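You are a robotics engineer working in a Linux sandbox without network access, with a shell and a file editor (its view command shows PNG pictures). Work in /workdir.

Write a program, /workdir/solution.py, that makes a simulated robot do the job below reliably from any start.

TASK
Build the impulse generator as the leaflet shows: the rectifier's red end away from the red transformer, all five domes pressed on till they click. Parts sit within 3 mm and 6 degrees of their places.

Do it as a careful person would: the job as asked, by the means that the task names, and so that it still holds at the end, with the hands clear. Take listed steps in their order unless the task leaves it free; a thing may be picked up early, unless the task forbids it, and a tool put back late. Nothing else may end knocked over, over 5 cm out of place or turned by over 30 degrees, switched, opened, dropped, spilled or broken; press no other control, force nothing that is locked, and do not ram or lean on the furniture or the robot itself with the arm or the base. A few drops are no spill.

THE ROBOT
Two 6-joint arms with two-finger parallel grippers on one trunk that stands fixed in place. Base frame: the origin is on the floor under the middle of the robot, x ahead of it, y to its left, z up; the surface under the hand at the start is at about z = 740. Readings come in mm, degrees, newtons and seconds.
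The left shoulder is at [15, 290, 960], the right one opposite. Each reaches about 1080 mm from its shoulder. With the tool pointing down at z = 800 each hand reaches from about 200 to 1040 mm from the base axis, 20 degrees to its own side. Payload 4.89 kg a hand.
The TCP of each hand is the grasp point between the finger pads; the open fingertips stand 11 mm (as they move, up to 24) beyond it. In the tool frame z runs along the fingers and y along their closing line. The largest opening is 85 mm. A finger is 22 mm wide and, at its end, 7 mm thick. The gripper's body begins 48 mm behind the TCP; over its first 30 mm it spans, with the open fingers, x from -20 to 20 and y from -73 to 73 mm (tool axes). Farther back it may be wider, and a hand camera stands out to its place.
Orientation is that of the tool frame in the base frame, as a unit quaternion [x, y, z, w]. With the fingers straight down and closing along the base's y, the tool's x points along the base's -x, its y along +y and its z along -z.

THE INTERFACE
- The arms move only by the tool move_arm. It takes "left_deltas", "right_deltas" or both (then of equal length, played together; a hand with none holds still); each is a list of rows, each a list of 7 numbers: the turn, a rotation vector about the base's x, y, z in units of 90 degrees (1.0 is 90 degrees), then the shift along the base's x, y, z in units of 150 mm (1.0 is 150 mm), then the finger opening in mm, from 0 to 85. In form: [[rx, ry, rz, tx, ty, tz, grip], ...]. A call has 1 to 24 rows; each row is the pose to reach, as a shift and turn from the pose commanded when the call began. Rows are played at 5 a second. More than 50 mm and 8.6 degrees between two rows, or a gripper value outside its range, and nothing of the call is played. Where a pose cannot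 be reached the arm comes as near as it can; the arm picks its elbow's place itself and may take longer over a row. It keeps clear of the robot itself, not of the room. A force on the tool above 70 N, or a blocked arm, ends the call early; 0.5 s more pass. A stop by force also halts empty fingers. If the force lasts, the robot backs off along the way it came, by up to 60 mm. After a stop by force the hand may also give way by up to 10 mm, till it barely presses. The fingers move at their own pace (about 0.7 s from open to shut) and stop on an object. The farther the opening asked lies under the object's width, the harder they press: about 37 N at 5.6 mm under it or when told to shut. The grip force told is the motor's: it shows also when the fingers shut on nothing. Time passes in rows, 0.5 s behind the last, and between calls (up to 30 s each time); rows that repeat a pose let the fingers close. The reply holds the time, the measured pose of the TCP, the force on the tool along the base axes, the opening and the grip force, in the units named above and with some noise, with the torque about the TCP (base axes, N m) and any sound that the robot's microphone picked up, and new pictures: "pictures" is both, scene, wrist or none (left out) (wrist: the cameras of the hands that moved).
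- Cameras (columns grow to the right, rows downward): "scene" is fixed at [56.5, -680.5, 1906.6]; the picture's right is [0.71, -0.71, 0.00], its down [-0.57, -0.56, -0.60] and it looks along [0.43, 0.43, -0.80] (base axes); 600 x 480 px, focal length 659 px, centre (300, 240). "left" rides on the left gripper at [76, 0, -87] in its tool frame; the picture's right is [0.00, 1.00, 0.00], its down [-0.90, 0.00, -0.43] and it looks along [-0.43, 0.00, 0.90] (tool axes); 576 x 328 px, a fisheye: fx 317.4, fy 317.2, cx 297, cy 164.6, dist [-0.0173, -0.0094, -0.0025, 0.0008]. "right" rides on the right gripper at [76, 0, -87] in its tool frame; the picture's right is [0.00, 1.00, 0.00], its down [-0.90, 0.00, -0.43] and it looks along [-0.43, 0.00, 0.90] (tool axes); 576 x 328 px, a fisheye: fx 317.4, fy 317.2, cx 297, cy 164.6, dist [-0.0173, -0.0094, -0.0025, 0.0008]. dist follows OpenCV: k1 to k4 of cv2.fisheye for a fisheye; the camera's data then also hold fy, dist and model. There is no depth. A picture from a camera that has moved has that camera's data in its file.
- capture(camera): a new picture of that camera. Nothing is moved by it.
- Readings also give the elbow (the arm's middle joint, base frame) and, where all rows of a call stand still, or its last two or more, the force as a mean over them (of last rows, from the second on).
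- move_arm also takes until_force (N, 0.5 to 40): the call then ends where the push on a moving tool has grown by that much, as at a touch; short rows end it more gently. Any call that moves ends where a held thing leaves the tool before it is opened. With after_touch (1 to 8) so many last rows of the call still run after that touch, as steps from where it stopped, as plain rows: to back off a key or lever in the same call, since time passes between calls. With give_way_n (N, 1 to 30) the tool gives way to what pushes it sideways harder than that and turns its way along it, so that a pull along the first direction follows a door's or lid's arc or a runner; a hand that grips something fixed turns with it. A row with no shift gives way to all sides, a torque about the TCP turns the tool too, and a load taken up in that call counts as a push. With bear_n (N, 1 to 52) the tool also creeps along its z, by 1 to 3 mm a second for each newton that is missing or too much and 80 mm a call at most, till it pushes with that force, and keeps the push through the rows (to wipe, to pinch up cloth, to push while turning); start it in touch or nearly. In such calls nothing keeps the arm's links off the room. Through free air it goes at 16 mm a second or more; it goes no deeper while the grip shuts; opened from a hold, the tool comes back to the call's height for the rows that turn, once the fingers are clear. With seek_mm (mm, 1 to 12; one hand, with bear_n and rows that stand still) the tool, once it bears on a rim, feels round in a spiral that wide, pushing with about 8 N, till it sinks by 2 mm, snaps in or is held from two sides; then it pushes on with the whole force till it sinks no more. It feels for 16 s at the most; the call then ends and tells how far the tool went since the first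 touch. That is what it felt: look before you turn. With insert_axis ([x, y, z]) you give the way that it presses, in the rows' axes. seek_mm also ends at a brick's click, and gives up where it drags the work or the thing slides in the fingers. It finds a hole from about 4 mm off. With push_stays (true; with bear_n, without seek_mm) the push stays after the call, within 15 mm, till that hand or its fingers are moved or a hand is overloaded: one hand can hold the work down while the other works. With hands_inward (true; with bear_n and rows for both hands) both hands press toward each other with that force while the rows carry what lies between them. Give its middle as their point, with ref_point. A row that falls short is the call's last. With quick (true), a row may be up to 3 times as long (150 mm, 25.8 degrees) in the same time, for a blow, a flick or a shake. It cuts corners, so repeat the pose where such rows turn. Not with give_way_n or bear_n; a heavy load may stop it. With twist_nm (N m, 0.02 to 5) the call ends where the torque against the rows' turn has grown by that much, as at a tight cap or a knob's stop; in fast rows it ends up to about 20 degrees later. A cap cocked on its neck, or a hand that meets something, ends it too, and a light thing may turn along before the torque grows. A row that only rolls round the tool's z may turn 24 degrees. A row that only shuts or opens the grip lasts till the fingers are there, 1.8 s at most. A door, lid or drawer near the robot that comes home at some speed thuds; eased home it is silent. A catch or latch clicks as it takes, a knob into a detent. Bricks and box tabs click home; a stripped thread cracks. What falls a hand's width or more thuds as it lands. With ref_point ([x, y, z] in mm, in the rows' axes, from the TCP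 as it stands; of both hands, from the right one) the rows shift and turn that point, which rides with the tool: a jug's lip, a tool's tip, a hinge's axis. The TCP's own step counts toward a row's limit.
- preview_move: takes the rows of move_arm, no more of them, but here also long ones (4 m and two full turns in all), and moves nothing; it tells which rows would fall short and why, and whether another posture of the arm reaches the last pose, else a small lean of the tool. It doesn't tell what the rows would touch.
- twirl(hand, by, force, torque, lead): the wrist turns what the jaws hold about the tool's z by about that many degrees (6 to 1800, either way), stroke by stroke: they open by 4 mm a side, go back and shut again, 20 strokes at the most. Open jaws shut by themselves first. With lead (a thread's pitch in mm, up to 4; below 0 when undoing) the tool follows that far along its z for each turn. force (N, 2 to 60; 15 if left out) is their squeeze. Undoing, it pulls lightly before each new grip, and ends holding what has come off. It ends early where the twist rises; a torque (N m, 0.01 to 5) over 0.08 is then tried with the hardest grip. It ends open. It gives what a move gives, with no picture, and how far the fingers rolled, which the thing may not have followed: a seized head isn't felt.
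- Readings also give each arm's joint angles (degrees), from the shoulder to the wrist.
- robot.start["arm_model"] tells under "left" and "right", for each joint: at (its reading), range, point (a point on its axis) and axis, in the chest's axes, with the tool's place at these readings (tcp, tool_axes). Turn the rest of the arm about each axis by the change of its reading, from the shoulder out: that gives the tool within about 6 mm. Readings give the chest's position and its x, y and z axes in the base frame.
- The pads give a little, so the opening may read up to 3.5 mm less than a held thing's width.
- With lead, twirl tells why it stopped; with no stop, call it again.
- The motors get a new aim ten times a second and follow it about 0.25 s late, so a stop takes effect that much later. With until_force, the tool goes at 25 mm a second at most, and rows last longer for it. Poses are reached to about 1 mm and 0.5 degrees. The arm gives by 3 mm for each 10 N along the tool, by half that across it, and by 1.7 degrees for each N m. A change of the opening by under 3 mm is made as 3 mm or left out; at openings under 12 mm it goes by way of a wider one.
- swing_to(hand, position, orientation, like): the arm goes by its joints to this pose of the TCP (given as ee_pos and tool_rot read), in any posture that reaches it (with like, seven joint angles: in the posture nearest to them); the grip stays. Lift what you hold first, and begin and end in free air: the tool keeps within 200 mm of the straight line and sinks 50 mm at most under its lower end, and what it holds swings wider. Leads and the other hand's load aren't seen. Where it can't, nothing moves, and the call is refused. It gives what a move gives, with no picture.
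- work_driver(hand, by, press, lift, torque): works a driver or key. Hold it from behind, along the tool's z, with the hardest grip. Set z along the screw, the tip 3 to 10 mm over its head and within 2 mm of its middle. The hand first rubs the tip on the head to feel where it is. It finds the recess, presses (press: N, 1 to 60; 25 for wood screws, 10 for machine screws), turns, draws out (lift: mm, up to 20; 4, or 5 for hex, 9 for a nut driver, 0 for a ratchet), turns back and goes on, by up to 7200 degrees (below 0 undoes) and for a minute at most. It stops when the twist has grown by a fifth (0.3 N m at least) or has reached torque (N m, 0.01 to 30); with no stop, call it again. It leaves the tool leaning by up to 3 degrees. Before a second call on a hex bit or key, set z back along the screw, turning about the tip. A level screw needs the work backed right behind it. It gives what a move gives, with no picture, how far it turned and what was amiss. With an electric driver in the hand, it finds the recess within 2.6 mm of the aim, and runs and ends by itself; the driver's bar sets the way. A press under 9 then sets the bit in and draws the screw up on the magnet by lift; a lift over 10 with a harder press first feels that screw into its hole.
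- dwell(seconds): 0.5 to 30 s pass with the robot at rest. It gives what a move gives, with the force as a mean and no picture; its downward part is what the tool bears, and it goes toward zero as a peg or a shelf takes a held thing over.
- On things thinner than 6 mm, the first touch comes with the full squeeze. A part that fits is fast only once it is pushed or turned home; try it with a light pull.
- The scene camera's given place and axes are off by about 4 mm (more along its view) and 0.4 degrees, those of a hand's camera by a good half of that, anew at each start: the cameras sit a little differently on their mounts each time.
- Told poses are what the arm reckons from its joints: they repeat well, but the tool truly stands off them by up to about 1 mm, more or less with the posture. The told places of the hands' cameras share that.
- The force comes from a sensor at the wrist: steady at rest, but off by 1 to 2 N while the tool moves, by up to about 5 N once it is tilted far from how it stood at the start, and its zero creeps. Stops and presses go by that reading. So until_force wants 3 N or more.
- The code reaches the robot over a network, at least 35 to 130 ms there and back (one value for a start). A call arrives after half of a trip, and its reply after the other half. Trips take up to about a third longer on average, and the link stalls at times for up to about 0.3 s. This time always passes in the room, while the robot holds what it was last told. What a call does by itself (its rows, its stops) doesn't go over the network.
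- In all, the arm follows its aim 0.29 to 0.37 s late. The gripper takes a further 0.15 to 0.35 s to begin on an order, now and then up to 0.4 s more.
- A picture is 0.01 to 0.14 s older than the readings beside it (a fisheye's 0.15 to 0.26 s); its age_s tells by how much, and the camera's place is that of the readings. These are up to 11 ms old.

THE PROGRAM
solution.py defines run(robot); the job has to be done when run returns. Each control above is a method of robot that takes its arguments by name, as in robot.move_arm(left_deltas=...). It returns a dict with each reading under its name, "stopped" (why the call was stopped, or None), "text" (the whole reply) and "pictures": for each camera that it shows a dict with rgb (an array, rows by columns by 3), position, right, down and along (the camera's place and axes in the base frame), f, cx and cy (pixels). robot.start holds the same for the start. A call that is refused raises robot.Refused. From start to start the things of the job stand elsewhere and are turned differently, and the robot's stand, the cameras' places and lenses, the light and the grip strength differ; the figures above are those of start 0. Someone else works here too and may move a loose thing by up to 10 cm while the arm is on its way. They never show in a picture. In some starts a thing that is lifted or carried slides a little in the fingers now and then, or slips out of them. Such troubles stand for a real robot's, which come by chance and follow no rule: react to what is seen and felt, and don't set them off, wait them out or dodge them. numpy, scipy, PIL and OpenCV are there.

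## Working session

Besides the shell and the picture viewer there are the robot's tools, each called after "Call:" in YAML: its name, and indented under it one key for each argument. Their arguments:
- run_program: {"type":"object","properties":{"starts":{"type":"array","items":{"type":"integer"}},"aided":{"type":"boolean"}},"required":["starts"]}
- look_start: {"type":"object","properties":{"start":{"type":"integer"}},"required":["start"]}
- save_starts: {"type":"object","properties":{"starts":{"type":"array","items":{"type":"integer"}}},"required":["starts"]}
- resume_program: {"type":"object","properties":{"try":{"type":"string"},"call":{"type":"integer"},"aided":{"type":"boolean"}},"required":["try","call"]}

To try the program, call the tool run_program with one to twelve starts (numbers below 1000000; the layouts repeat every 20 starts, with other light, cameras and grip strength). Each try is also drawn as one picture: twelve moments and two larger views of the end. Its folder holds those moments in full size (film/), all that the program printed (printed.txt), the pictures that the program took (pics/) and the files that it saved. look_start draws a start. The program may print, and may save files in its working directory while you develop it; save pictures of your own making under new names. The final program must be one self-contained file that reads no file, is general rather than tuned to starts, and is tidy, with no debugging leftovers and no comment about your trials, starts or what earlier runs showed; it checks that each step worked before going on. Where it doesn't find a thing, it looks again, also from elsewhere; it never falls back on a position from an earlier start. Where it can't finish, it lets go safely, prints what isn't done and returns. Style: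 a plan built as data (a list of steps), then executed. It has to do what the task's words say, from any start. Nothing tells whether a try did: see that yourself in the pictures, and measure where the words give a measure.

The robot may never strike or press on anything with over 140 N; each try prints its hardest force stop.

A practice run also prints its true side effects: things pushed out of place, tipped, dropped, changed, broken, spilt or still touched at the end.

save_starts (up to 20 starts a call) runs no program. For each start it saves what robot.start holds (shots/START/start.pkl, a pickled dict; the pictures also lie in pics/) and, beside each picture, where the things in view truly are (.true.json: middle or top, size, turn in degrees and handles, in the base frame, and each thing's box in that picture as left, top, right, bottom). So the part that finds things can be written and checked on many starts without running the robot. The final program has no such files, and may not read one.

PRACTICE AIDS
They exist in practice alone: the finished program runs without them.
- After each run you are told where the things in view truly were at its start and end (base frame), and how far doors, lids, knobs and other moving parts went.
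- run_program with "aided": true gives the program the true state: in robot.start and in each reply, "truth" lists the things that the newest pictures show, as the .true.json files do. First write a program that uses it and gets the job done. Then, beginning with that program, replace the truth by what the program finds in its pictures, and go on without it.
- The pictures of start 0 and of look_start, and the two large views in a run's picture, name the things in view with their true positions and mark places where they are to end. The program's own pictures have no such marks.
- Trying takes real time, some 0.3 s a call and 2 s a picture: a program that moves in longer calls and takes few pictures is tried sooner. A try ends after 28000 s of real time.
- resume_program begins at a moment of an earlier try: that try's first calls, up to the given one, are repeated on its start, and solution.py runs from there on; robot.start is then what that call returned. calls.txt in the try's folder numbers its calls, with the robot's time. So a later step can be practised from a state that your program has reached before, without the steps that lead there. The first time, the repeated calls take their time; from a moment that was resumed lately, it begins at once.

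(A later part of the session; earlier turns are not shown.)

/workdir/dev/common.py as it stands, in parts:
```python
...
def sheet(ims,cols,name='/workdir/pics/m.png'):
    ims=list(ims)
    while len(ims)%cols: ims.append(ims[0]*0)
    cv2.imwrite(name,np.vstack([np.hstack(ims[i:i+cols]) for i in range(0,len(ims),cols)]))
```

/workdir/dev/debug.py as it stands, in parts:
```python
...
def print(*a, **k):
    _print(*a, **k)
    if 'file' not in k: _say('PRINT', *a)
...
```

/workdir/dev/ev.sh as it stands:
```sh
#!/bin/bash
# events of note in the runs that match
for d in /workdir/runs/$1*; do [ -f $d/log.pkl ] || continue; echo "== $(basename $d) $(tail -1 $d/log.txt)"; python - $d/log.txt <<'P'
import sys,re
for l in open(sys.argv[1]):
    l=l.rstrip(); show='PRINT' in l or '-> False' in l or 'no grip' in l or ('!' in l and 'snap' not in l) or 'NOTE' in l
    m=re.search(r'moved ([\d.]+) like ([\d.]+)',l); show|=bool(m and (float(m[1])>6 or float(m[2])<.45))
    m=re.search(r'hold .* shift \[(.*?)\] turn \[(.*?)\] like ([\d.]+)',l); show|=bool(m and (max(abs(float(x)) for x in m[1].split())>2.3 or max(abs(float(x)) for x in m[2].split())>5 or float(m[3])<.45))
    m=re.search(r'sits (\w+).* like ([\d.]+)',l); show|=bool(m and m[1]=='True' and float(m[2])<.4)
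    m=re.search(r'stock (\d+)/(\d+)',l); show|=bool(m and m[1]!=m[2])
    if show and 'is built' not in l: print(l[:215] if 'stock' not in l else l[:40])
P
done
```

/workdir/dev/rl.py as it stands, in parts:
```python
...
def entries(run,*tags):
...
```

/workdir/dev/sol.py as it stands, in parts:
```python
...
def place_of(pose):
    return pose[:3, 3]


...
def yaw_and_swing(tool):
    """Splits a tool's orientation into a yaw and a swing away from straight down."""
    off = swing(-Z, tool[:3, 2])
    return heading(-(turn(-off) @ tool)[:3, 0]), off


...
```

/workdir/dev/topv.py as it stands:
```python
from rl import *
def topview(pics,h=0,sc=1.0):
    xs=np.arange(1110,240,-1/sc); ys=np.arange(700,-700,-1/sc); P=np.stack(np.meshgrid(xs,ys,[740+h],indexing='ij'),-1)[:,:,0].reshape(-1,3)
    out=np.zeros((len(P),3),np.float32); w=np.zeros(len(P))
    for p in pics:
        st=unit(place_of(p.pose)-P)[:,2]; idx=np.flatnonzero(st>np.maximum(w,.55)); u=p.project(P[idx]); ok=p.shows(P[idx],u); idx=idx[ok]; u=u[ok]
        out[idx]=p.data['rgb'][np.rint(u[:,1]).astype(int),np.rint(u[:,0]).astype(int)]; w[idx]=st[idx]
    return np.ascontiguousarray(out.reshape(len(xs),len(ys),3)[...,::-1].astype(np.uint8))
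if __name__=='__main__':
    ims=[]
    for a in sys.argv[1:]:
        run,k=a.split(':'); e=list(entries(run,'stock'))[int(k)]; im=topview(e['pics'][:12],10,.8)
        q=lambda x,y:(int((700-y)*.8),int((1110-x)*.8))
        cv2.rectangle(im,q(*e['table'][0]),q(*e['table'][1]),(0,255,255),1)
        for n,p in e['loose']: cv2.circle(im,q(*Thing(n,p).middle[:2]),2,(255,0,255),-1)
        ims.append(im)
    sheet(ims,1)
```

Call:
run_program:
  starts: [209,212,215,219,200,201,202,203]
  aided: true

```text
start 209: the program ran to its end; ended at 940 s after 452 calls; force stops 0; side effects: none; picture: runs/018_start209/film.png
truly, at the start (base frame, mm): support insulator middle [786.0, -138.0, 787.0], turned -105.0 degrees; blue capacitor middle [502.0, 258.0, 787.0], turned 41.0 degrees; tail resistor middle [766.0, 34.0, 787.0], turned -162.0 degrees; yellow capacitor middle [487.0, 170.0, 787.0], turned 141.0 degrees; connecting cup middle [469.0, -54.0, 757.0], turned 156.0 degrees; connecting cup middle [660.0, 102.0, 757.0], turned -161.0 degrees; connecting cup middle [469.0, 53.0, 757.0], turned -57.0 degrees; connecting cup middle [549.0, 90.0, 757.0], turned -87.0 degrees; connecting cup middle [609.0, 286.0, 757.0], turned -157.0 degrees; rectifier stick middle [715.0, -390.0, 766.0], turned -90.0 degrees; green resistor middle [713.0, -532.0, 749.0], turned -93.0 degrees; spark gap tube middle [539.0, -329.0, 749.0], turned -6.0 degrees; orange resistor middle [652.0, -237.0, 763.0], turned -104.0 degrees; corona dome middle [948.0, -486.0, 752.0], turned 22.0 degrees; corona dome middle [862.0, -378.0, 752.0], turned -39.0 degrees; corona dome middle [543.0, -459.0, 752.0], turned -56.0 degrees
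truly, at the end (base frame, mm): support insulator middle [695.0, -140.0, 807.0], turned -89.0 degrees; blue capacitor middle [695.0, -245.0, 807.0], turned -1.0 degrees; tail resistor middle [590.0, -245.0, 807.0], turned -179.0 degrees; yellow capacitor middle [590.0, -140.0, 807.0], turned 88.0 degrees; connecting cup middle [590.0, -140.0, 862.0], turned 180.0 degrees; connecting cup middle [695.0, -245.0, 862.0], turned 180.0 degrees; connecting cup middle [695.0, -140.0, 862.0], turned -90.0 degrees; connecting cup middle [590.0, -245.0, 862.0], turned -91.0 degrees; connecting cup middle [695.0, -35.0, 862.0], turned 180.0 degrees; rectifier stick middle [696.0, -88.0, 864.0], turned -90.0 degrees; green resistor middle [695.0, -193.0, 864.0], turned 90.0 degrees; spark gap tube middle [643.0, -246.0, 864.0], turned 0.0 degrees; orange resistor middle [591.0, -193.0, 864.0], turned -90.0 degrees; corona dome middle [590.0, -140.0, 883.0], turned 53.0 degrees; corona dome middle [590.0, -245.0, 883.0], turned -19.0 degrees; corona dome middle [695.0, -140.0, 883.0], turned 14.0 degrees
The impulse generator is built.
calls 452 time 940.1

start 212: the program ran to its end; ended at 1057 s after 512 calls; force stops 0; side effects: none; picture: runs/018_start212/film.png
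truly, at the start (base frame, mm): support insulator middle [783.0, 51.0, 787.0], turned 34.0 degrees; blue capacitor middle [755.0, 259.0, 787.0], turned 171.0 degrees; tail resistor middle [833.0, 298.0, 787.0], turned 64.0 degrees; yellow capacitor middle [616.0, 388.0, 787.0], turned -178.0 degrees; connecting cup middle [590.0, 274.0, 757.0], turned -96.0 degrees; connecting cup middle [499.0, 245.0, 757.0], turned -12.0 degrees; connecting cup middle [683.0, 240.0, 757.0], turned -130.0 degrees; connecting cup middle [463.0, 9.0, 757.0], turned -44.0 degrees; connecting cup middle [512.0, 141.0, 757.0], turned -172.0 degrees; rectifier stick middle [568.0, -279.0, 749.0], turned -91.0 degrees; green resistor middle [601.0, -170.0, 749.0], turned -174.0 degrees; spark gap tube middle [664.0, -68.0, 763.0], turned 61.0 degrees; orange resistor middle [640.0, 21.0, 765.0], turned 179.0 degrees; corona dome middle [579.0, -374.0, 752.0], turned 132.0 degrees; corona dome middle [735.0, -342.0, 752.0], turned -108.0 degrees; corona dome middle [443.0, -146.0, 752.0], turned -46.0 degrees
truly, at the end (base frame, mm): support insulator middle [695.0, 10.0, 807.0], turned 0.0 degrees; blue capacitor middle [695.0, -95.0, 807.0], turned -179.0 degrees; tail resistor middle [590.0, -95.0, 807.0], turned -1.0 degrees; yellow capacitor middle [590.0, 10.0, 807.0], turned 179.0 degrees; connecting cup middle [590.0, 10.0, 862.0], turned -90.0 degrees; connecting cup middle [695.0, 10.0, 862.0], turned 1.0 degrees; connecting cup middle [590.0, -95.0, 862.0], turned -180.0 degrees; connecting cup middle [695.0, -95.0, 862.0], turned -90.0 degrees; connecting cup middle [695.0, 114.0, 862.0], turned 180.0 degrees; rectifier stick middle [696.0, 62.0, 864.0], turned -90.0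 degrees; green resistor middle [695.0, -43.0, 864.0], turned -91.0 degrees; spark gap tube middle [642.0, -96.0, 864.0], turned 0.0 degrees; orange resistor middle [590.0, -43.0, 864.0], turned 90.0 degrees; corona dome middle [590.0, -95.0, 883.0], turned 162.0 degrees; corona dome middle [590.0, 10.0, 883.0], turned -78.0 degrees; corona dome middle [695.0, 114.0, 883.0], turned -17.0 degrees
fit the connecting cup at brown: the left arm was stopped: stopped in row 6 (left hand): the held thing left the tool; the commanded pose is now the measured one
The impulse generator is built.
calls 512 time 1057.3

start 215: the program ran to its end; ended at 1023 s after 486 calls; force stops 0; side effects: none; picture: runs/018_start215/film.png
truly, at the start (base frame, mm): support insulator middle [888.0, 219.0, 787.0], turned 77.0 degrees; blue capacitor middle [870.0, 326.0, 787.0], turned 123.0 degrees; tail resistor middle [794.0, 143.0, 787.0], turned -30.0 degrees; yellow capacitor middle [573.0, 140.0, 787.0], turned 87.0 degrees; connecting cup middle [604.0, 205.0, 757.0], turned 171.0 degrees; connecting cup middle [526.0, -42.0, 757.0], turned 91.0 degrees; connecting cup middle [537.0, -107.0, 757.0], turned 154.0 degrees; connecting cup middle [694.0, 124.0, 757.0], turned -91.0 degrees; connecting cup middle [541.0, 328.0, 757.0], turned -89.0 degrees; rectifier stick middle [572.0, -211.0, 753.0], turned -33.0 degrees; green resistor middle [683.0, -100.0, 763.0], turned 70.0 degrees; spark gap tube middle [601.0, -281.0, 749.0], turned 61.0 degrees; orange resistor middle [878.0, -402.0, 749.0], turned 100.0 degrees; corona dome middle [530.0, -400.0, 752.0], turned -85.0 degrees; corona dome middle [756.0, -458.0, 752.0], turned -3.0 degrees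; corona dome middle [523.0, -473.0, 752.0], turned 75.0 degrees
truly, at the end (base frame, mm): support insulator middle [745.0, -90.0, 807.0], turned 90.0 degrees; blue capacitor middle [745.0, -195.0, 807.0], turned 90.0 degrees; tail resistor middle [640.0, -195.0, 807.0], turned -91.0 degrees; yellow capacitor middle [640.0, -90.0, 807.0], turned 90.0 degrees; connecting cup middle [640.0, -195.0, 862.0], turned 179.0 degrees; connecting cup middle [745.0, -90.0, 862.0], turned 90.0 degrees; connecting cup middle [745.0, -195.0, 862.0], turned 178.0 degrees; connecting cup middle [745.0, 15.0, 862.0], turned -89.0 degrees; connecting cup middle [640.0, -91.0, 862.0], turned -91.0 degrees; rectifier stick middle [746.0, -38.0, 864.0], turned -90.0 degrees; green resistor middle [746.0, -143.0, 864.0], turned 90.0 degrees; spark gap tube middle [692.0, -195.0, 864.0], turned 0.0 degrees; orange resistor middle [641.0, -143.0, 864.0], turned -90.0 degrees; corona dome middle [745.0, -90.0, 883.0], turned -56.0 degrees; corona dome middle [640.0, -91.0, 883.0], turned 27.0 degrees; corona dome middle [745.0, 15.0, 883.0], turned 125.0 degrees
fit the connecting cup at blue: the fingers missed the connecting cup
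The impulse generator is built.
calls 486 time 1023.2

start 219: the program ran to its end; ended at 1478 s after 643 calls; force stops 0; side effects: none; picture: runs/018_start219/film.png
truly, at the start (base frame, mm): support insulator middle [790.0, 198.0, 787.0], turned -53.0 degrees; blue capacitor middle [1003.0, 303.0, 787.0], turned 119.0 degrees; tail resistor middle [583.0, 210.0, 787.0], turned -133.0 degrees; yellow capacitor middle [874.0, 192.0, 787.0], turned 140.0 degrees; connecting cup middle [646.0, 333.0, 757.0], turned 88.0 degrees; connecting cup middle [698.0, 171.0, 757.0], turned 153.0 degrees; connecting cup middle [962.0, 185.0, 757.0], turned -86.0 degrees; connecting cup middle [596.0, -26.0, 757.0], turned -163.0 degrees; connecting cup middle [845.0, 301.0, 757.0], turned 135.0 degrees; rectifier stick middle [796.0, 1.0, 763.0], turned 9.0 degrees; green resistor middle [865.0, -116.0, 749.0], turned 79.0 degrees; spark gap tube middle [699.0, -222.0, 749.0], turned -3.0 degrees; orange resistor middle [571.0, -100.0, 749.0], turned 171.0 degrees; corona dome middle [905.0, -404.0, 752.0], turned -18.0 degrees; corona dome middle [736.0, -398.0, 752.0], turned 95.0 degrees; corona dome middle [660.0, -423.0, 752.0], turned 27.0 degrees
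truly, at the end (base frame, mm): support insulator middle [795.0, -40.0, 807.0], turned -90.0 degrees; blue capacitor middle [795.0, -145.0, 807.0], turned 90.0 degrees; tail resistor middle [690.0, -145.0, 807.0], turned -179.0 degrees; yellow capacitor middle [690.0, -40.0, 807.0], turned 91.0 degrees; connecting cup middle [795.0, 65.0, 862.0], turned 91.0 degrees; connecting cup middle [690.0, -40.0, 862.0], turned 180.0 degrees; connecting cup middle [690.0, -145.0, 862.0], turned -90.0 degrees; connecting cup middle [796.0, -41.0, 862.0], turned -179.0 degrees; connecting cup middle [795.0, -145.0, 862.0], turned 90.0 degrees; rectifier stick middle [796.0, 12.0, 864.0], turned -90.0 degrees; green resistor middle [796.0, -92.0, 864.0], turned 90.0 degrees; spark gap tube middle [743.0, -146.0, 864.0], turned 0.0 degrees; orange resistor middle [690.0, -93.0, 864.0], turned 90.0 degrees; corona dome middle [690.0, -40.0, 883.0], turned 12.0 degrees; corona dome middle [690.0, -145.0, 883.0], turned 115.0 degrees; corona dome middle [795.0, -145.0, 883.0], turned 97.0 degrees
fit the connecting cup at brown: the fingers met something on their way to the connecting cup
fit the connecting cup at blue: the right arm was stopped: stopped in row 12 (right hand): the held thing left the tool; the commanded pose is now the measured one
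fit the corona dome at brown: the right arm was stopped: stopped in row 5 (right hand): the held thing left the tool; the commanded pose is now the measured one
The impulse generator is built.
calls 643 time 1478.2

start 200: the program ran to its end; ended at 885 s after 425 calls; force stops 0; side effects: none; picture: runs/018_start200/film.png
truly, at the start (base frame, mm): support insulator middle [746.0, 159.0, 787.0], turned 122.0 degrees; blue capacitor middle [521.0, 191.0, 787.0], turned 29.0 degrees; tail resistor middle [785.0, 236.0, 787.0], turned -88.0 degrees; yellow capacitor middle [821.0, 334.0, 787.0], turned -12.0 degrees; connecting cup middle [657.0, 86.0, 757.0], turned -98.0 degrees; connecting cup middle [558.0, 105.0, 757.0], turned 65.0 degrees; connecting cup middle [896.0, 207.0, 757.0], turned -145.0 degrees; connecting cup middle [589.0, 311.0, 757.0], turned 171.0 degrees; connecting cup middle [650.0, 186.0, 757.0], turned -57.0 degrees; rectifier stick middle [505.0, -324.0, 749.0], turned -87.0 degrees; green resistor middle [559.0, -26.0, 749.0], turned 64.0 degrees; spark gap tube middle [775.0, -233.0, 763.0], turned 170.0 degrees; orange resistor middle [611.0, -371.0, 749.0], turned -90.0 degrees; corona dome middle [708.0, -454.0, 752.0], turned 74.0 degrees; corona dome middle [549.0, -463.0, 752.0], turned 107.0 degrees; corona dome middle [584.0, -269.0, 752.0], turned 155.0 degrees
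truly, at the end (base frame, mm): support insulator middle [745.0, -90.0, 807.0], turned 90.0 degrees; blue capacitor middle [745.0, -195.0, 807.0], turned 1.0 degrees; tail resistor middle [640.0, -195.0, 807.0], turned -90.0 degrees; yellow capacitor middle [640.0, -90.0, 807.0], turned -91.0 degrees; connecting cup middle [745.0, -195.0, 862.0], turned -180.0 degrees; connecting cup middle [745.0, -90.0, 862.0], turned 0.0 degrees; connecting cup middle [640.0, -90.0, 862.0], turned -180.0 degrees; connecting cup middle [640.0, -195.0, 862.0], turned 90.0 degrees; connecting cup middle [745.0, 15.0, 862.0], turned -89.0 degrees; rectifier stick middle [746.0, -38.0, 864.0], turned -90.0 degrees; green resistor middle [746.0, -143.0, 864.0], turned 90.0 degrees; spark gap tube middle [693.0, -196.0, 864.0], turned 180.0 degrees; orange resistor middle [640.0, -142.0, 864.0], turned 90.0 degrees; corona dome middle [745.0, -195.0, 883.0], turned 124.0 degrees; corona dome middle [745.0, 15.0, 883.0], turned 144.0 degrees; corona dome middle [640.0, -195.0, 883.0], turned 145.0 degrees
The impulse generator is built.
calls 425 time 884.8

start 201: the program ran to its end; ended at 748 s after 364 calls; force stops 0; side effects: none; picture: runs/018_start201/film.png
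truly, at the start (base frame, mm): support insulator middle [844.0, -95.0, 787.0], turned 37.0 degrees; blue capacitor middle [951.0, 158.0, 787.0], turned 50.0 degrees; tail resistor middle [521.0, 214.0, 787.0], turned -70.0 degrees; yellow capacitor middle [782.0, 41.0, 787.0], turned -127.0 degrees; connecting cup middle [764.0, 192.0, 757.0], turned 77.0 degrees; connecting cup middle [662.0, 143.0, 757.0], turned -26.0 degrees; connecting cup middle [534.0, 51.0, 757.0], turned 47.0 degrees; connecting cup middle [565.0, 140.0, 757.0], turned 97.0 degrees; connecting cup middle [661.0, 61.0, 757.0], turned 153.0 degrees; rectifier stick middle [768.0, -535.0, 749.0], turned 70.0 degrees; green resistor middle [638.0, -554.0, 749.0], turned -31.0 degrees; spark gap tube middle [557.0, -386.0, 749.0], turned -131.0 degrees; orange resistor middle [696.0, -239.0, 763.0], turned -78.0 degrees; corona dome middle [882.0, -486.0, 752.0], turned 2.0 degrees; corona dome middle [831.0, -255.0, 752.0], turned -140.0 degrees; corona dome middle [892.0, -419.0, 752.0], turned -12.0 degrees
truly, at the end (base frame, mm): support insulator middle [745.0, -140.0, 807.0], turned 2.0 degrees; blue capacitor middle [723.0, 326.0, 759.0], turned 142.0 degrees; tail resistor middle [521.0, 214.0, 787.0], turned -70.0 degrees; yellow capacitor middle [782.0, 41.0, 787.0], turned -127.0 degrees; connecting cup middle [764.0, 192.0, 757.0], turned 77.0 degrees; connecting cup middle [662.0, 143.0, 757.0], turned -26.0 degrees; connecting cup middle [534.0, 51.0, 757.0], turned 47.0 degrees; connecting cup middle [565.0, 140.0, 757.0], turned 97.0 degrees; connecting cup middle [661.0, 61.0, 757.0], turned 153.0 degrees; rectifier stick middle [768.0, -535.0, 749.0], turned 70.0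 degrees; green resistor middle [638.0, -554.0, 749.0], turned -31.0 degrees; spark gap tube middle [557.0, -386.0, 749.0], turned -131.0 degrees; orange resistor middle [528.0, -29.0, 749.0], turned 30.0 degrees; corona dome middle [882.0, -486.0, 752.0], turned 2.0 degrees; corona dome middle [831.0, -255.0, 752.0], turned -140.0 degrees; corona dome middle [892.0, -419.0, 752.0], turned -12.0 degrees
fit the blue capacitor at blue: the left arm was stopped: stopped in row 6 (left hand): the held thing left the tool; the commanded pose is now the measured one
fit the blue capacitor at blue: the blue capacitor cannot be gripped
fit the blue capacitor at blue: the fingers met something on their way to the blue capacitor
fit the blue capacitor at blue: the fingers met something on their way to the blue capacitor
fit the blue capacitor at blue: the fingers met something on their way to the blue capacitor
fit the blue capacitor at blue: the fingers met something on their way to the blue capacitor
fit the blue capacitor at blue: the fingers met something on their way to the blue capacitor
fit the blue capacitor at blue: the fingers met something on their way to the blue capacitor
Stopping: it was tried eight times. Not done:
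  fit the blue capacitor at blue
  fit the tail resistor at white
  fit the yellow capacitor at yellow
  fit the connecting cup at red
  fit the connecting cup at brown
  fit the connecting cup at blue
  fit the connecting cup at white
  fit the connecting cup at yellow
  fit the rectifier stick at red and brown
  fit the green resistor at brown and blue
  fit the spark gap tube at blue and white
  fit the orange resistor at white and yellow
  fit the corona dome at red
  press the corona dome at red
  fit the corona dome at brown
  press the corona dome at brown
  fit the corona dome at blue
  press the corona dome at blue
  fit the corona dome at white
  press the corona dome at white
  fit the corona dome at yellow
  press the corona dome at yellow
calls 364 time 747.8

start 202: the program ran to its end; ended at 924 s after 455 calls; force stops 0; side effects: none; picture: runs/018_start202/film.png
truly, at the start (base frame, mm): support insulator middle [504.0, 311.0, 787.0], turned 62.0 degrees; blue capacitor middle [546.0, 224.0, 787.0], turned -112.0 degrees; tail resistor middle [434.0, 206.0, 787.0], turned 126.0 degrees; yellow capacitor middle [740.0, 367.0, 787.0], turned 41.0 degrees; connecting cup middle [443.0, -43.0, 757.0], turned 25.0 degrees; connecting cup middle [543.0, 146.0, 757.0], turned 143.0 degrees; connecting cup middle [691.0, 267.0, 757.0], turned -93.0 degrees; connecting cup middle [772.0, 206.0, 757.0], turned -53.0 degrees; connecting cup middle [433.0, 295.0, 757.0], turned -6.0 degrees; rectifier stick middle [582.0, -233.0, 763.0], turned 137.0 degrees; green resistor middle [421.0, -250.0, 749.0], turned 77.0 degrees; spark gap tube middle [509.0, -141.0, 763.0], turned -31.0 degrees; orange resistor middle [658.0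, -478.0, 749.0], turned -84.0 degrees; corona dome middle [875.0, -417.0, 752.0], turned -32.0 degrees; corona dome middle [497.0, -449.0, 752.0], turned 172.0 degrees; corona dome middle [799.0, -433.0, 752.0], turned -127.0 degrees
truly, at the end (base frame, mm): support insulator middle [645.0, -90.0, 807.0], turned 0.0 degrees; blue capacitor middle [645.0, -195.0, 807.0], turned -179.0 degrees; tail resistor middle [540.0, -195.0, 807.0], turned 90.0 degrees; yellow capacitor middle [540.0, -90.0, 807.0], turned -92.0 degrees; connecting cup middle [645.0, 15.0, 862.0], turned 2.0 degrees; connecting cup middle [645.0, -195.0, 862.0], turned 90.0 degrees; connecting cup middle [540.0, -90.0, 862.0], turned -88.0 degrees; connecting cup middle [645.0, -90.0, 862.0], turned -91.0 degrees; connecting cup middle [540.0, -195.0, 862.0], turned -92.0 degrees; rectifier stick middle [646.0, -38.0, 864.0], turned -90.0 degrees; green resistor middle [645.0, -144.0, 864.0], turned 90.0 degrees; spark gap tube middle [593.0, -196.0, 864.0], turned 0.0 degrees; orange resistor middle [540.0, -142.0, 864.0], turned 90.0 degrees; corona dome middle [540.0, -90.0, 883.0], turned -123.0 degrees; corona dome middle [645.0, -90.0, 883.0], turned -108.0 degrees; corona dome middle [540.0, -195.0, 883.0], turned -146.0 degrees
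The impulse generator is built.
calls 455 time 924.4

start 203: the program ran to its end; ended at 1023 s after 460 calls; force stops 0; side effects: none; picture: runs/018_start203/film.png
truly, at the start (base frame, mm): support insulator middle [548.0, 124.0, 787.0], turned 92.0 degrees; blue capacitor middle [579.0, 249.0, 787.0], turned -101.0 degrees; tail resistor middle [373.0, 24.0, 787.0], turned -76.0 degrees; yellow capacitor middle [438.0, 184.0, 787.0], turned 108.0 degrees; connecting cup middle [389.0, -194.0, 757.0], turned 170.0 degrees; connecting cup middle [649.0, 53.0, 757.0], turned 167.0 degrees; connecting cup middle [477.0, 61.0, 757.0], turned 94.0 degrees; connecting cup middle [656.0, 175.0, 757.0], turned 109.0 degrees; connecting cup middle [457.0, 275.0, 757.0], turned -115.0 degrees; rectifier stick middle [553.0, -277.0, 763.0], turned 110.0 degrees; green resistor middle [624.0, -107.0, 763.0], turned 113.0 degrees; spark gap tube middle [555.0, -547.0, 749.0], turned -166.0 degrees; orange resistor middle [449.0, -405.0, 749.0], turned 88.0 degrees; corona dome middle [448.0, -514.0, 752.0], turned -37.0 degrees; corona dome middle [823.0, -453.0, 752.0], turned -84.0 degrees; corona dome middle [394.0, -363.0, 752.0], turned -143.0 degrees
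truly, at the end (base frame, mm): support insulator middle [595.0, -140.0, 807.0], turned 91.0 degrees; blue capacitor middle [595.0, -245.0, 807.0], turned -178.0 degrees; tail resistor middle [490.0, -245.0, 807.0], turned -89.0 degrees; yellow capacitor middle [490.0, -140.0, 807.0], turned 90.0 degrees; connecting cup middle [595.0, -35.0, 862.0], turned -179.0 degrees; connecting cup middle [490.0, -140.0, 862.0], turned -178.0 degrees; connecting cup middle [595.0, -140.0, 862.0], turned 90.0 degrees; connecting cup middle [595.0, -245.0, 862.0], turned 91.0 degrees; connecting cup middle [490.0, -245.0, 862.0], turned 177.0 degrees; rectifier stick middle [596.0, -88.0, 864.0], turned -90.0 degrees; green resistor middle [595.0, -193.0, 864.0], turned 89.0 degrees; spark gap tube middle [542.0, -245.0, 864.0], turned -180.0 degrees; orange resistor middle [491.0, -193.0, 864.0], turned -91.0 degrees; corona dome middle [595.0, -35.0, 883.0], turned 12.0 degrees; corona dome middle [490.0, -140.0, 883.0], turned -144.0 degrees; corona dome middle [595.0, -245.0, 883.0], turned -163.0 degrees
The impulse generator is built.
calls 460 time 1022.9
```

```bash
cd /workdir && bash dev/ev.sh 018 && cat runs/018_start201/log.txt | cut -c1-260
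```

```text
== 018_start200 [425 885s] END cpu 65
[126 279s]   sits True off seat [ 0.4 -0.5  0. ] like 0.39 err [ 0.1 -0.3  0. ] yaw 1.0 tilt 0.0/0
== 018_start201 [364 748s] END cpu 124
[85 194s]    ! stopped in row 6 (left hand): the held thing left the tool; the commanded pose is now the measured one
[85 194s] PRINT fit the blue capacitor at blue: the left arm was stopped: stopped in row 6 (left hand): the held thing left the tool; the commanded pose is now the measured one
[123 294s]   no grip for blue capacitor
[123 294s] PRINT fit the blue capacitor at blue: the blue capacitor cannot be gripped
[162 367s] PRINT fit the blue capacitor at blue: the fingers met something on their way to the blue capacitor
[205 448s] PRINT fit the blue capacitor at blue: the fingers met something on their way to the blue capacitor
[244 522s] PRINT fit the blue capacitor at blue: the fingers met something on their way to the blue capacitor
[283 594s] PRINT fit the blue capacitor at blue: the fingers met something on their way to the blue capacitor
[322 667s] PRINT fit the blue capacitor at blue: the fingers met something on their way to the blue capacitor
[361 740s] PRINT fit the blue capacitor at blue: the fingers met something on their way to the blue capacitor
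[361 740s] PRINT Stopping: it was tried eight times. Not done: fit the blue capacitor at blue fit the tail resistor at white fit the yellow capacitor at yellow fit the connecting cup at red fit the connecting cup at
== 018_start202 [455 924s] END cpu 66
[109 243s]   lower blue capacitor -> False at [ 645.5 -195.4  834.9] yaw -4 off 0 part [ 645.4 -195.1  807. ]
== 018_start203 [460 1023s] END cpu 94
[177 424s]   lower connecting cup -> False at [ 595.5 -140.2  873. ] yaw 24 off 0 part [ 595.2 -139.6  861.6]
[184 435s]   lower connecting cup -> False at [ 595.3 -140.3  872.8] yaw 20 off 0 part [ 595.1 -139.6  861.6]
[288 662s]   close spark gap tube [ 555.9 -546.9  749. ] moved 7.4 like 0.60 err [0.9 0.1 0. ] yaw -0.2 tilt 0.0/0
== 018_start209 [452 940s] END cpu 97
[114 276s]   lower tail resistor -> False at [ 588.9 -245.4  835.1] yaw 5 off 0 part [ 589.5 -245.1  807. ]
[121 286s]   lower tail resistor -> False at [ 589.2 -245.6  835. ] yaw -1 off 0 part [ 589.9 -245.3  807. ]
[128 296s]   lower tail resistor -> False at [ 589.3 -245.6  834.8] yaw 5 off 0 part [ 589.9 -245.4  807. ]
== 018_start212 [512 1057s] END cpu 211
[159 338s]   lower yellow capacitor -> False at [589.1  10.1 835.2] yaw -9 off 0 part [589.7   9.3 807. ]
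[192 398s]    ! stopped in row 6 (left hand): the held thing left the tool; the commanded pose is now the measured one
[192 398s] PRINT fit the connecting cup at brown: the left arm was stopped: stopped in row 6 (left hand): the held thing left the tool; the commanded pose is now the measured one
== 018_start215 [486 1023s] END cpu 234
[176 386s] PRINT fit the connecting cup at blue: the fingers missed the connecting cup
== 018_start219 [643 1478s] END cpu 420
[89 211s]   hold rectifier stick shift [ 1.3  0.6 -2.3] turn [-0.   3.8 -0. ] like 0.42 open 17.7 err [-2.6 -0.5  1.4] yaw 0.0 tilt 3.6/0 | before err [-0.8 -0.2 -0.5] yaw 0.1 tilt 0.1/0
[186 404s] PRINT fit the connecting cup at brown: the fingers met something on their way to the connecting cup
[248 581s]    ! stopped in row 12 (right hand): the held thing left the tool; the commanded pose is now the measured one heard: thud
[248 581s] PRINT fit the connecting cup at blue: the right arm was stopped: stopped in row 12 (right hand): the held thing left the tool; the commanded pose is now the measured one
[332 809s] NOTE hand_over connecting cup from left pitch 85
[335 815s]   hold connecting cup shift [-0.1 -0.  -0. ] turn [0. 0. 0.] like 0.43 open 41.5 err [ 0.6 -0.3 -0.8] yaw -0.8 tilt 90.2/91 | before err [ 0.6 -0.2 -0.8] yaw -0.8 tilt 90.2/91
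[348 848s] NOTE taken over
[494 1154s]    ! stopped in row 5 (right hand): the held thing left the tool; the commanded pose is now the measured one
[494 1154s] PRINT fit the corona dome at brown: the right arm was stopped: stopped in row 5 (right hand): the held thing left the tool; the commanded pose is now the measured one
[0 0s] start 201 /workdir/runs/018_start201
[41 73s] stock 18/18 cpu 25 plate [ 695.6 -139.9  754. ] [('yello', 783, 41, 787), ('blue ', 952, 158, 787), ('suppo', 845, -94, 787), ('tail ', 522, 215, 787), ('conne', 662, 62, 757), ('conne', 535, 51, 757), ('conne', 663, 143, 757), ('conne', 566, 141, 757
[41 73s] STEP fit the support insulator at brown cpu 34
[45 111s]   close orange resistor [ 696.3 -239.4  763. ] moved 0.7 like 0.69 err [ 0.3 -0.4  0. ] yaw 0.1 tilt 0.0/0
[50 123s]   picked orange resistor by right [ 694.9 -230.2  780. ] yaw -78 off 0 open 16.8 hold [-9.4 -0.  17. ]
[53 130s]   hold orange resistor shift [-0.2  0.2 -0.2] turn [ 0. -0. -0.] like 0.62 open 16.8 err [ 0.5  0.5 -0.1] yaw 0.0 tilt 0.1/1 | before err [ 0.5  0.3 -0.3] yaw 0.0 tilt 0.1/1
[57 139s]    stop text: stopped in row 10 (right hand): the force on the tool changed by as much as was asked; the commanded pose now lies on the row's line, as far along as the tool got
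[57 139s]    touch [ 0.5  0.3 12.3] from goal, F [0.3 0.1 0.6] open 16.8
[58 140s]   lower orange resistor -> True at [518.9 -31.6 765.8] yaw 30 off 0 part [527.  -26.7 749. ]
[63 149s]   close support insulator [844.8 -94.6 787. ] moved 0.2 like 0.51 err [0.8 0.4 0. ] yaw -2.3 tilt 0.0/0
[67 158s]   picked support insulator by right [844.7 -94.3 815.4] yaw 30 off 0 open 37.7 hold [-0.  -0.  75.4]
[69 163s]   hold support insulator shift [ 0.1  0.5 -0.1] turn [ 0.   0.  -0.3] like 0.71 open 37.7 err [ 0.7  0.5 -0.2] yaw -2.5 tilt 0.3/0 | before err [ 0.8  0.  -0.3] yaw -2.8 tilt 0.3/0
[73 170s]    touch [ 0.8  0.1 12. ] from goal, F [-0.1 -0.9  0.8] open 37.7
[74 170s]   lower support insulator -> True at [ 745.1 -140.5  835.3] yaw -5 off 0 part [ 745. -140.  807.]
[77 174s]   sits True off seat [-0.1 -0.   0. ] like 0.46 err [-0.1 -0.   0. ] yaw -2.1 tilt 0.0/0
[77 174s] STEP fit the blue capacitor at blue cpu 45
[80 184s]   close blue capacitor [952.4 158.5 787. ] moved 0.1 like 0.78 err [1.4 0.5 0. ] yaw 3.0 tilt 0.0/0
[84 192s]   picked blue capacitor by left [952.7 158.7 814.9] yaw -50 off 24 open 35.3 hold [30.6  0.  68.3]
[85 194s]    ! stopped in row 6 (left hand): the held thing left the tool; the commanded pose is now the measured one
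[85 194s] PRINT fit the blue capacitor at blue: the left arm was stopped: stopped in row 6 (left hand): the held thing left the tool; the commanded pose is now the measured one
[114 239s]   sits False off seat [0. 0. 0.] like 0.00 err [  20.5 -570.    48. ] yaw 36.9 tilt 0.0/92
[119 267s] stock 17/17 cpu 34 plate [ 695.6 -139.9  754. ] [('yello', 782, 41, 787), ('orang', 529, -29, 749), ('tail ', 522, 214, 787), ('conne', 661, 62, 757), ('green', 639, -555, 749), ('conne', 663, 143, 757), ('conne', 535, 51, 757), ('spark', 558, -386,
[123 294s]   close blue capacitor [724.9 326.3 760. ] moved 0.8 like 0.80 err [-0.1  1.3  1. ] yaw -8.4 tilt 91.4/92
[123 294s]   no grip for blue capacitor
[123 294s] PRINT fit the blue capacitor at blue: the blue capacitor cannot be gripped
[154 340s]   sits False off seat [0. 0. 0.] like 0.00 err [  20.5 -570.    48. ] yaw 36.9 tilt 0.0/92
[154 340s] stock 17/17 cpu 5 plate [ 695.6 -139.9  754. ] [('yello', 782, 41, 787), ('blue ', 725, 326, 759), ('orang', 529, -29, 750), ('tail ', 522, 215, 787), ('conne', 661, 62, 757), ('green', 639, -555, 750), ('conne', 565, 141, 757), ('conne', 535, 51, 7
[159 358s]   close blue capacitor [725.4 326.5 758.7] moved 1.2 like 0.82 err [ 0.4  1.5 -0.3] yaw 1.6 tilt 90.8/92
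[162 367s]    touch [ 2.6 -1.6  9.1] from goal, F [-0.6 -0.2  1.3] open 45.1
[162 367s] PRINT fit the blue capacitor at blue: the fingers met something on their way to the blue capacitor
[193 413s]   sits False off seat [0. 0. 0.] like 0.00 err [  21.5 -571.    48. ] yaw 36.9 tilt 0.0/92
[193 413s] stock 17/17 cpu 5 plate [ 695.6 -139.9  754. ] [('yello', 782, 41, 787), ('blue ', 724, 326, 759), ('orang', 529, -29, 749), ('tail ', 522, 214, 787), ('green', 639, -555, 750), ('conne', 661, 62, 757), ('conne', 565, 141, 757), ('conne', 663, 143, 
[198 430s]   close blue capacitor [724.2 326.7 759.7] moved 0.5 like 0.80 err [0.2 0.7 0.7] yaw 0.3 tilt 91.3/92
[202 439s]   close blue capacitor [724.3 326.6 758.4] moved 2.0 like 0.75 err [ 0.3  0.6 -0.6] yaw 1.5 tilt 90.5/92
[205 448s]    touch [ 1.8 -1.6  9.7] from goal, F [-0.6 -0.4  2. ] open 45.1
[205 448s] PRINT fit the blue capacitor at blue: the fingers met something on their way to the blue capacitor
[236 497s]   sits False off seat [0. 0. 0.] like 0.00 err [  22.5 -571.    48. ] yaw 37.9 tilt 0.0/92
[236 497s] stock 17/17 cpu 4 plate [ 695.6 -139.9  754. ] [('yello', 782, 41, 787), ('blue ', 723, 327, 758), ('orang', 529, -29, 749), ('conne', 535, 51, 757), ('tail ', 522, 214, 787), ('green', 639, -555, 748), ('spark', 558, -386, 749), ('conne', 663, 143,
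[241 513s]   close blue capacitor [723.4 327.4 759.1] moved 1.1 like 0.75 err [0.4 1.4 0.1] yaw 2.3 tilt 90.6/92
[244 522s]    touch [ 2.7 -2.2  7.8] from goal, F [-0.2 -0.2  2.5] open 45.1
[244 522s] PRINT fit the blue capacitor at blue: the fingers met something on their way to the blue capacitor
[275 569s]   sits False off seat [0. 0. 0.] like 0.00 err [  22.5 -571.    48. ] yaw 37.9 tilt 0.0/92
[275 569s] stock 17/17 cpu 5 plate [ 695.6 -139.9  754. ] [('yello', 782, 41, 787), ('blue ', 723, 326, 759), ('orang', 529, -29, 750), ('tail ', 522, 215, 787), ('conne', 565, 141, 757), ('conne', 661, 62, 757), ('green', 639, -555, 748), ('conne', 535, 51, 7
[280 586s]   close blue capacitor [723.  327.1 758.1] moved 1.3 like 0.75 err [-0.   1.1 -0.9] yaw 2.3 tilt 90.5/92
[283 594s]    touch [ 3.  -1.5  8.9] from goal, F [0.3 0.  1.8] open 45.1
[283 594s] PRINT fit the blue capacitor at blue: the fingers met something on their way to the blue capacitor
[314 642s]   sits False off seat [0. 0. 0.] like 0.00 err [  22.5 -571.    48. ] yaw 37.9 tilt 0.0/92
[314 642s] stock 17/17 cpu 5 plate [ 695.6 -139.9  754. ] [('yello', 782, 41, 787), ('blue ', 723, 327, 758), ('orang', 529, -29, 749), ('tail ', 522, 214, 787), ('green', 639, -555, 749), ('conne', 661, 62, 757), ('conne', 565, 141, 757), ('spark', 558, -386,
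[319 658s]   close blue capacitor [723.2 327.1 758.7] moved 0.6 like 0.75 err [ 0.2  1.1 -0.3] yaw 2.9 tilt 90.6/92
[322 667s]    touch [ 1.9 -1.3  7.7] from goal, F [0.4 0.6 2.2] open 45.1
[322 667s] PRINT fit the blue capacitor at blue: the fingers met something on their way to the blue capacitor
[353 715s]   sits False off seat [0. 0. 0.] like 0.00 err [  22.5 -571.    48. ] yaw 37.9 tilt 0.0/92
[353 715s] stock 17/17 cpu 4 plate [ 695.6 -139.9  754. ] [('yello', 782, 41, 787), ('blue ', 723, 327, 759), ('orang', 529, -29, 749), ('tail ', 522, 214, 787), ('conne', 535, 51, 757), ('conne', 663, 143, 757), ('green', 639, -555, 748), ('spark', 557, -386,
[358 732s]   close blue capacitor [723.3 327.2 758.9] moved 1.8 like 0.75 err [ 0.3  1.2 -0.1] yaw 2.2 tilt 90.7/92
[361 740s]    touch [ 2.5 -1.4  8.5] from goal, F [0.3 0.2 2.6] open 45.1
[361 740s] PRINT fit the blue capacitor at blue: the fingers met something on their way to the blue capacitor
[361 740s] PRINT Stopping: it was tried eight times. Not done: fit the blue capacitor at blue fit the tail resistor at white fit the yellow capacitor at yellow fit the connecting cup at red fit the connecting cup at brown fit the connecting cup at blue fit the
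[364 748s] END cpu 124
```

```bash
cd /workdir && ls runs/018_start201 | head -50; ls runs/018_start201/film; sed -n 1,40p dev/common.py; cat dev/rl.py; cat dev/t_new2.py | head -40
```

```text
calls.txt
film
film.png
log.pkl
log.txt
ov_0045_close.jpg
ov_0053_hold.jpg
ov_0063_close.jpg
ov_0069_hold.jpg
ov_0077_sits.jpg
ov_0080_close.jpg
ov_0114_sits.jpg
ov_0123_close.jpg
ov_0154_sits.jpg
ov_0159_close.jpg
ov_0193_sits.jpg
ov_0198_close.jpg
ov_0202_close.jpg
ov_0236_sits.jpg
ov_0241_close.jpg
ov_0275_sits.jpg
ov_0280_close.jpg
ov_0314_sits.jpg
ov_0319_close.jpg
ov_0353_sits.jpg
ov_0358_close.jpg
pics
printed.txt
solution.py
00_0s.png
01_24s.png
02_58s.png
03_114s.png
04_144s.png
05_184s.png
06_218s.png
07_306s.png
08_391s.png
09_488s.png
10_609s.png
11_748s.png
import sys,glob,pickle,os,time,types
import numpy as np, cv2
src=''.join(open(f).read() for f in sorted(glob.glob('/workdir/src/*.py')))
if open('/workdir/dev/sol.py').read()!=src: open('/workdir/dev/sol.py','w').write(src)
os.environ['OMP_NUM_THREADS']='1'; cv2.setNumThreads(1); np.set_printoptions(suppress=True,linewidth=200)
sys.path.insert(0,'/workdir/dev')
from sol import *
def load(s,calib=True):
    f=[x for x in glob.glob(f'/workdir/runs/00[678]_start{s}/data.pkl')][0]
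    d=pickle.load(open(f,'rb')); cams={k:Camera() for k in('left','right')}
    for e in d['log']: e['pic']=Picture(e['data'],cams[e['side']],e['tool'],e['opening'])
    for k,c in cams.items(): c.balance([e['pic'] for e in d['log'] if e['side']==k and e['tag']=='survey'])
    d['cams']=cams; d['survey']=[e['pic'] for e in d['log'] if e['tag']=='survey']
    if calib:
        c=pickle.load(open('/workdir/dev/calib.pkl','rb'))[s]
        d['plate']=c['plate']
        for k in cams: cams[k].mount=c[k]
    return d
def true_pose(t):
    c=np.array(t['centre'],float)
    if t['size'][0]>90:
        return shift(c)@turn(Z*t['yaw'])@turn(Y*90)
    return shift((c[0],c[1],740))@turn(Z*t['yaw'])
def crop(pic,shape,pose,half=60,sc=3,text='',ctr=None):
    u0=pic.project(apply(pose,[0,0,(shape.top+shape.foot)/2]) if ctr is None else ctr); M=np.array([[sc,0,sc*(half-u0[0])],[0,sc,sc*(half-u0[1])]])
    im=cv2.warpAffine(np.ascontiguousarray(pic.data['rgb'][...,::-1]),M,(int(2*half*sc),)*2,flags=cv2.INTER_CUBIC)
    for u in pic.project(apply(pose,np.vstack([np.zeros((0,6))]+[c for _,c in Match(shape,[pic]).curves(pose)])[:,:3])):
        q=np.round((u-u0+half)*sc).astype(int)
        if 0<=q.min() and q.max()<len(im): im[q[1]:q[1]+2,q[0]:q[0]+2]=(255,0,255)
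    cv2.putText(im,text,(3,12),0,.42,(0,255,255),1); return im
def sheet(ims,cols,name='/workdir/pics/m.png'):
    ims=list(ims)
    while len(ims)%cols: ims.append(ims[0]*0)
    cv2.imwrite(name,np.vstack([np.hstack(ims[i:i+cols]) for i in range(0,len(ims),cols)]))
from common import *
def files(run):
    caps=[int(l.split()[0]) for l in open(f'/workdir/runs/{run}/calls.txt') if l.split()[-1]=='capture']
    fs=sorted((f for f in glob.glob(f'/workdir/runs/{run}/pics/*.png') if '/000_' not in f),key=lambda f:int(os.path.basename(f).split('_')[0]))
    return dict(zip(caps,fs))
def entries(run,*tags):
    F=files(run)
    for e in pickle.load(open(f'/workdir/runs/{run}/log.pkl','rb')):
        if tags and e['tag'] not in tags: continue
        ps=[]
        for p in e['pics']:
            c=Camera(); c.mount=p['mount']; c.gains=p['gains']
            ps.append(Picture(dict(p['data'],rgb=np.ascontiguousarray(cv2.imread(F[p['n']])[...,::-1])),c,p['tool'],p['opening']))
        e['pics']=ps; e['run']=run; yield e
def runs(*pats): return [os.path.basename(os.path.dirname(f)) for p in pats for f in sorted(glob.glob(f'/workdir/runs/{p}*/log.pkl'))]
def truth_of(e,name,pose,tol=15):
    c=[t for t in e['truth'] if t['name']==name]; m=apply(pose,SHAPES[name].middle)
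    t=min(c,key=lambda t:length(m-t['centre'])) if c else None
    return t if t and length(m-t['centre'])<tol else None
from rl import *
from topv import topview
class R: pass
def bench_of(e):
    F=e['fixed']; B=Bench(Thing('plate',F['plate']),e['table'],Thing('leaflet',F['leaflet']),Thing('rack',F['rack']))
    for n,p in e['built']:
        if n in('socket','transformer'): continue
        if n in STICKS: B.add(Thing(n,p),min(TRACKS,key=lambda t:length((apply(F['plate'],(post(t[0])+post(t[1]))/2)-place_of(p))[:2])))
        else: B.add(Thing(n,p),(min(POSTS,key=lambda c:length((place_of(B.towers[c][0].pose)-place_of(p))[:2])),))
    return B
if __name__=='__main__':
  ims=[]
  for run,k in (('017_start112',0),('017_start119',1),('017_start109',2),('017_start109',3),('017_start110',1)):
    for i,e in enumerate(entries(run,'stock')):
        if i==0: first=e
        if i==k: break
    B=bench_of(e); B.clutter.carve(first['pics']); pics=e['pics'][:12] if k else e['pics']; B.clutter.carve(pics); t0=time.process_time()
    S=Search(pics,B); S.look_again([Thing(*x) for x in (e['known'] or e['loose'])]); S.accept(.72); B.loose=S.found
    new=[(round(m,2),t.name[:5],t.middle.round().tolist()) for m,t in sorted(S.trials,key=lambda x:-x[0]) if not any(length(t.middle-Thing(*x).middle)<5 for x in (e['known'] or e['loose']))]
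    print(run,k,len(B.clutter.hull),dict(S.missing),'%.0fs'%(time.process_time()-t0),new[:4])
    r=R(); r.start=pickle.load(open('/workdir/shots/0/start.pkl','rb')); b=Builder(r); b.bench=B
    for h in b.hands: h.aim=h.home
    for t in B.loose:
        if t.middle[1]>B.table[1,1]:
            c=choose_grip(b.hands,t,B.room([t]),[(0.,p) for p in alike(CUP,seat_on(CUP,B.bases(['yellow'])))]); print('   grip',t.middle.round(),c.cost,c.hand and (c.opening,yaw_and_swing(c.tool)))
    c=B.clutter.hull; im=topview(pics[:12],10,.6); q=lambda x,y:(int((700-y)*.6),int((1110-x)*.6))
    for x,y,z in c[np.argsort(c[:,2])]: cv2.circle(im,q(x,y),1,tuple(int(k) for k in cv2.applyColorMap(np.uint8([[(z-740)*1.45]]),cv2.COLORMAP_JET)[0,0]),-1)
    ims.append(im[:,:260])
  sheet(ims,5)
```

View /workdir/runs/018_start201/film.png

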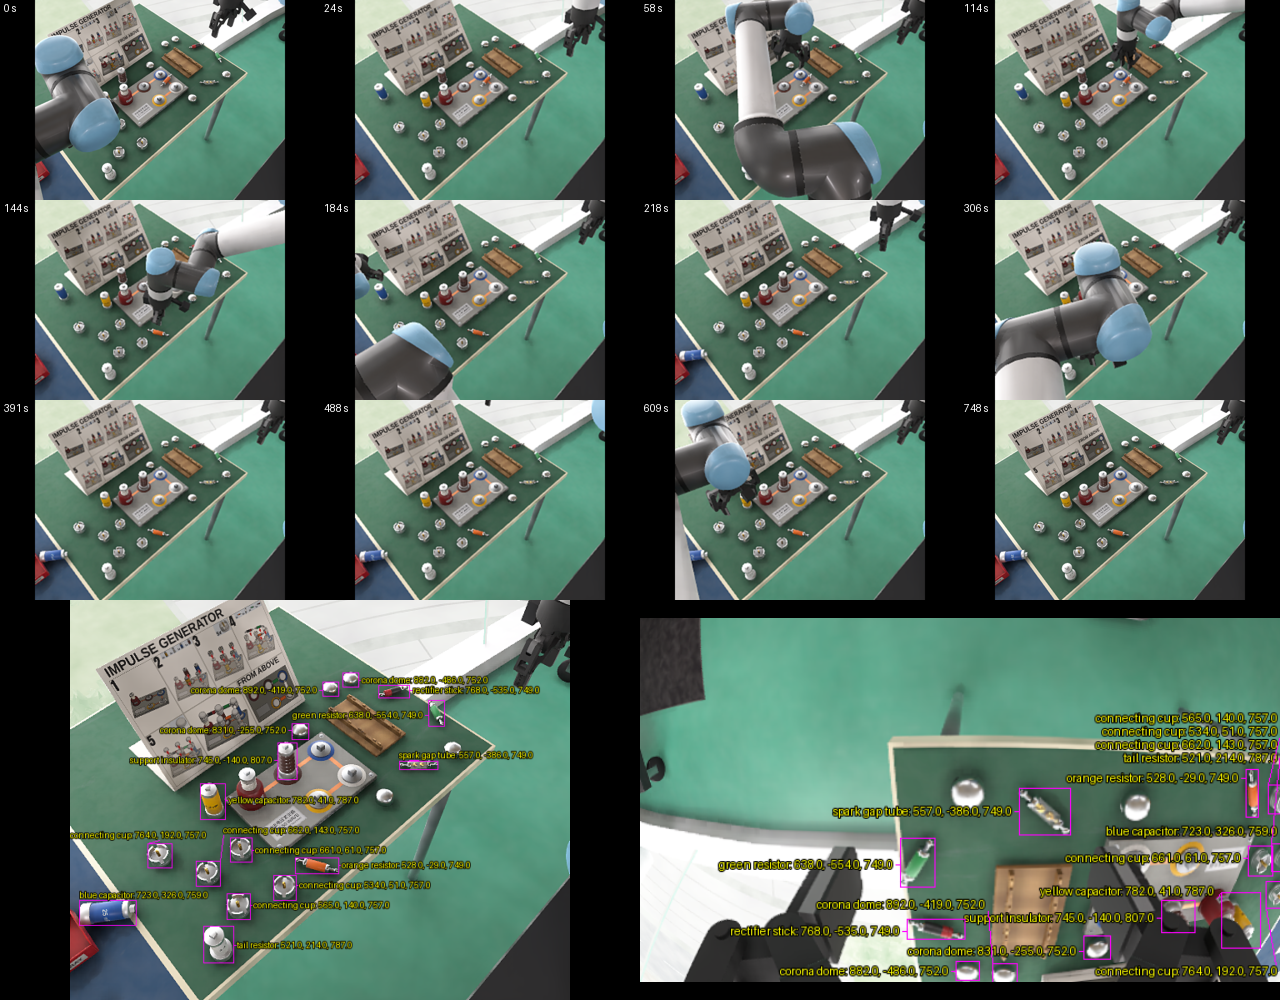

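```bash
cd /workdir && python - <<'P'
import cv2,glob,numpy as np,sys
sys.path.insert(0,'dev')
from rl import *
es=list(entries('018_start201','close'))
ims=[]
for e in es[3:6]:
    for p in e['pics']:
        ims.append(cv2.resize(p.data['rgb'][...,::-1],None,fx=1.3,fy=1.3))
sheet(ims[:4],2)
for e in es[3:]: print(e['call'],e['pose'].round(2)[:3].tolist(), [ (place_of(p.tool).round().tolist(), np.round(yaw_and_swing(p.tool)[0]), yaw_and_swing(p.tool)[1].round().tolist()) for p in e['pics']])
print([t for t in es[-1]['truth'] if 'blue' in t['name']])
P
```

```text
123 [[-0.09, 0.81, -0.57, 751.85], [0.1, -0.57, -0.82, 364.85], [-0.99, -0.13, -0.02, 761.17]] [([744.0, 294.0, 885.0], np.float64(-36.0), [13.0, -24.0, 0.0]), ([757.0, 346.0, 885.0], np.float64(54.0), [24.0, 13.0, -0.0])]
159 [[-0.54, 0.62, -0.57, 752.04], [0.39, -0.42, -0.82, 365.22], [-0.75, -0.66, -0.01, 759.31]] [([744.0, 303.0, 885.0], np.float64(-39.0), [-8.0, -33.0, 0.0]), ([749.0, 344.0, 885.0], np.float64(51.0), [33.0, -8.0, 0.0])]
198 [[-0.49, 0.66, -0.57, 751.12], [0.37, -0.44, -0.82, 365.14], [-0.79, -0.61, -0.02, 760.73]] [([745.0, 295.0, 885.0], np.float64(-37.0), [11.0, -22.0, 0.0]), ([756.0, 347.0, 885.0], np.float64(53.0), [23.0, 11.0, -0.0])]
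202 [[-0.4, 0.72, -0.57, 751.07], [0.28, -0.49, -0.82, 365.22], [-0.87, -0.49, -0.01, 758.75]] [([737.0, 366.0, 885.0], np.float64(-84.0), [-1.0, 25.0, 0.0]), ([760.0, 348.0, 885.0], np.float64(-125.0), [16.0, 20.0, -0.0])]
241 [[-0.5, 0.65, -0.57, 750.27], [0.36, -0.45, -0.82, 365.97], [-0.79, -0.61, -0.01, 759.63]] [([739.0, 366.0, 885.0], np.float64(-84.0), [-0.0, 30.0, 0.0]), ([761.0, 347.0, 885.0], np.float64(-124.0), [19.0, 23.0, -0.0])]
280 [[-0.46, 0.68, -0.57, 749.92], [0.33, -0.47, -0.82, 365.59], [-0.83, -0.56, -0.01, 758.51]] [([738.0, 365.0, 885.0], np.float64(-85.0), [-2.0, 28.0, 0.0]), ([760.0, 347.0, 885.0], np.float64(-125.0), [17.0, 23.0, -0.0])]
319 [[-0.6, 0.56, -0.57, 749.91], [0.43, -0.38, -0.82, 365.78], [-0.67, -0.74, -0.01, 759.15]] [([738.0, 366.0, 885.0], np.float64(-85.0), [-1.0, 27.0, 0.0]), ([759.0, 348.0, 885.0], np.float64(-124.0), [17.0, 22.0, -0.0])]
358 [[-0.44, 0.69, -0.57, 750.14], [0.32, -0.47, -0.82, 365.8], [-0.84, -0.54, -0.01, 759.47]] [([739.0, 366.0, 885.0], np.float64(-84.0), [-0.0, 30.0, 0.0]), ([761.0, 347.0, 885.0], np.float64(-124.0), [19.0, 23.0, -0.0])]
[{'name': 'blue capacitor', 'centre': [723.0, 326.0, 759.0], 'size': [40.0, 40.0, 94.0], 'yaw': 142.0, 'tilt': 92, 'foot_top_z': [729.0, 788.0]}]
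```

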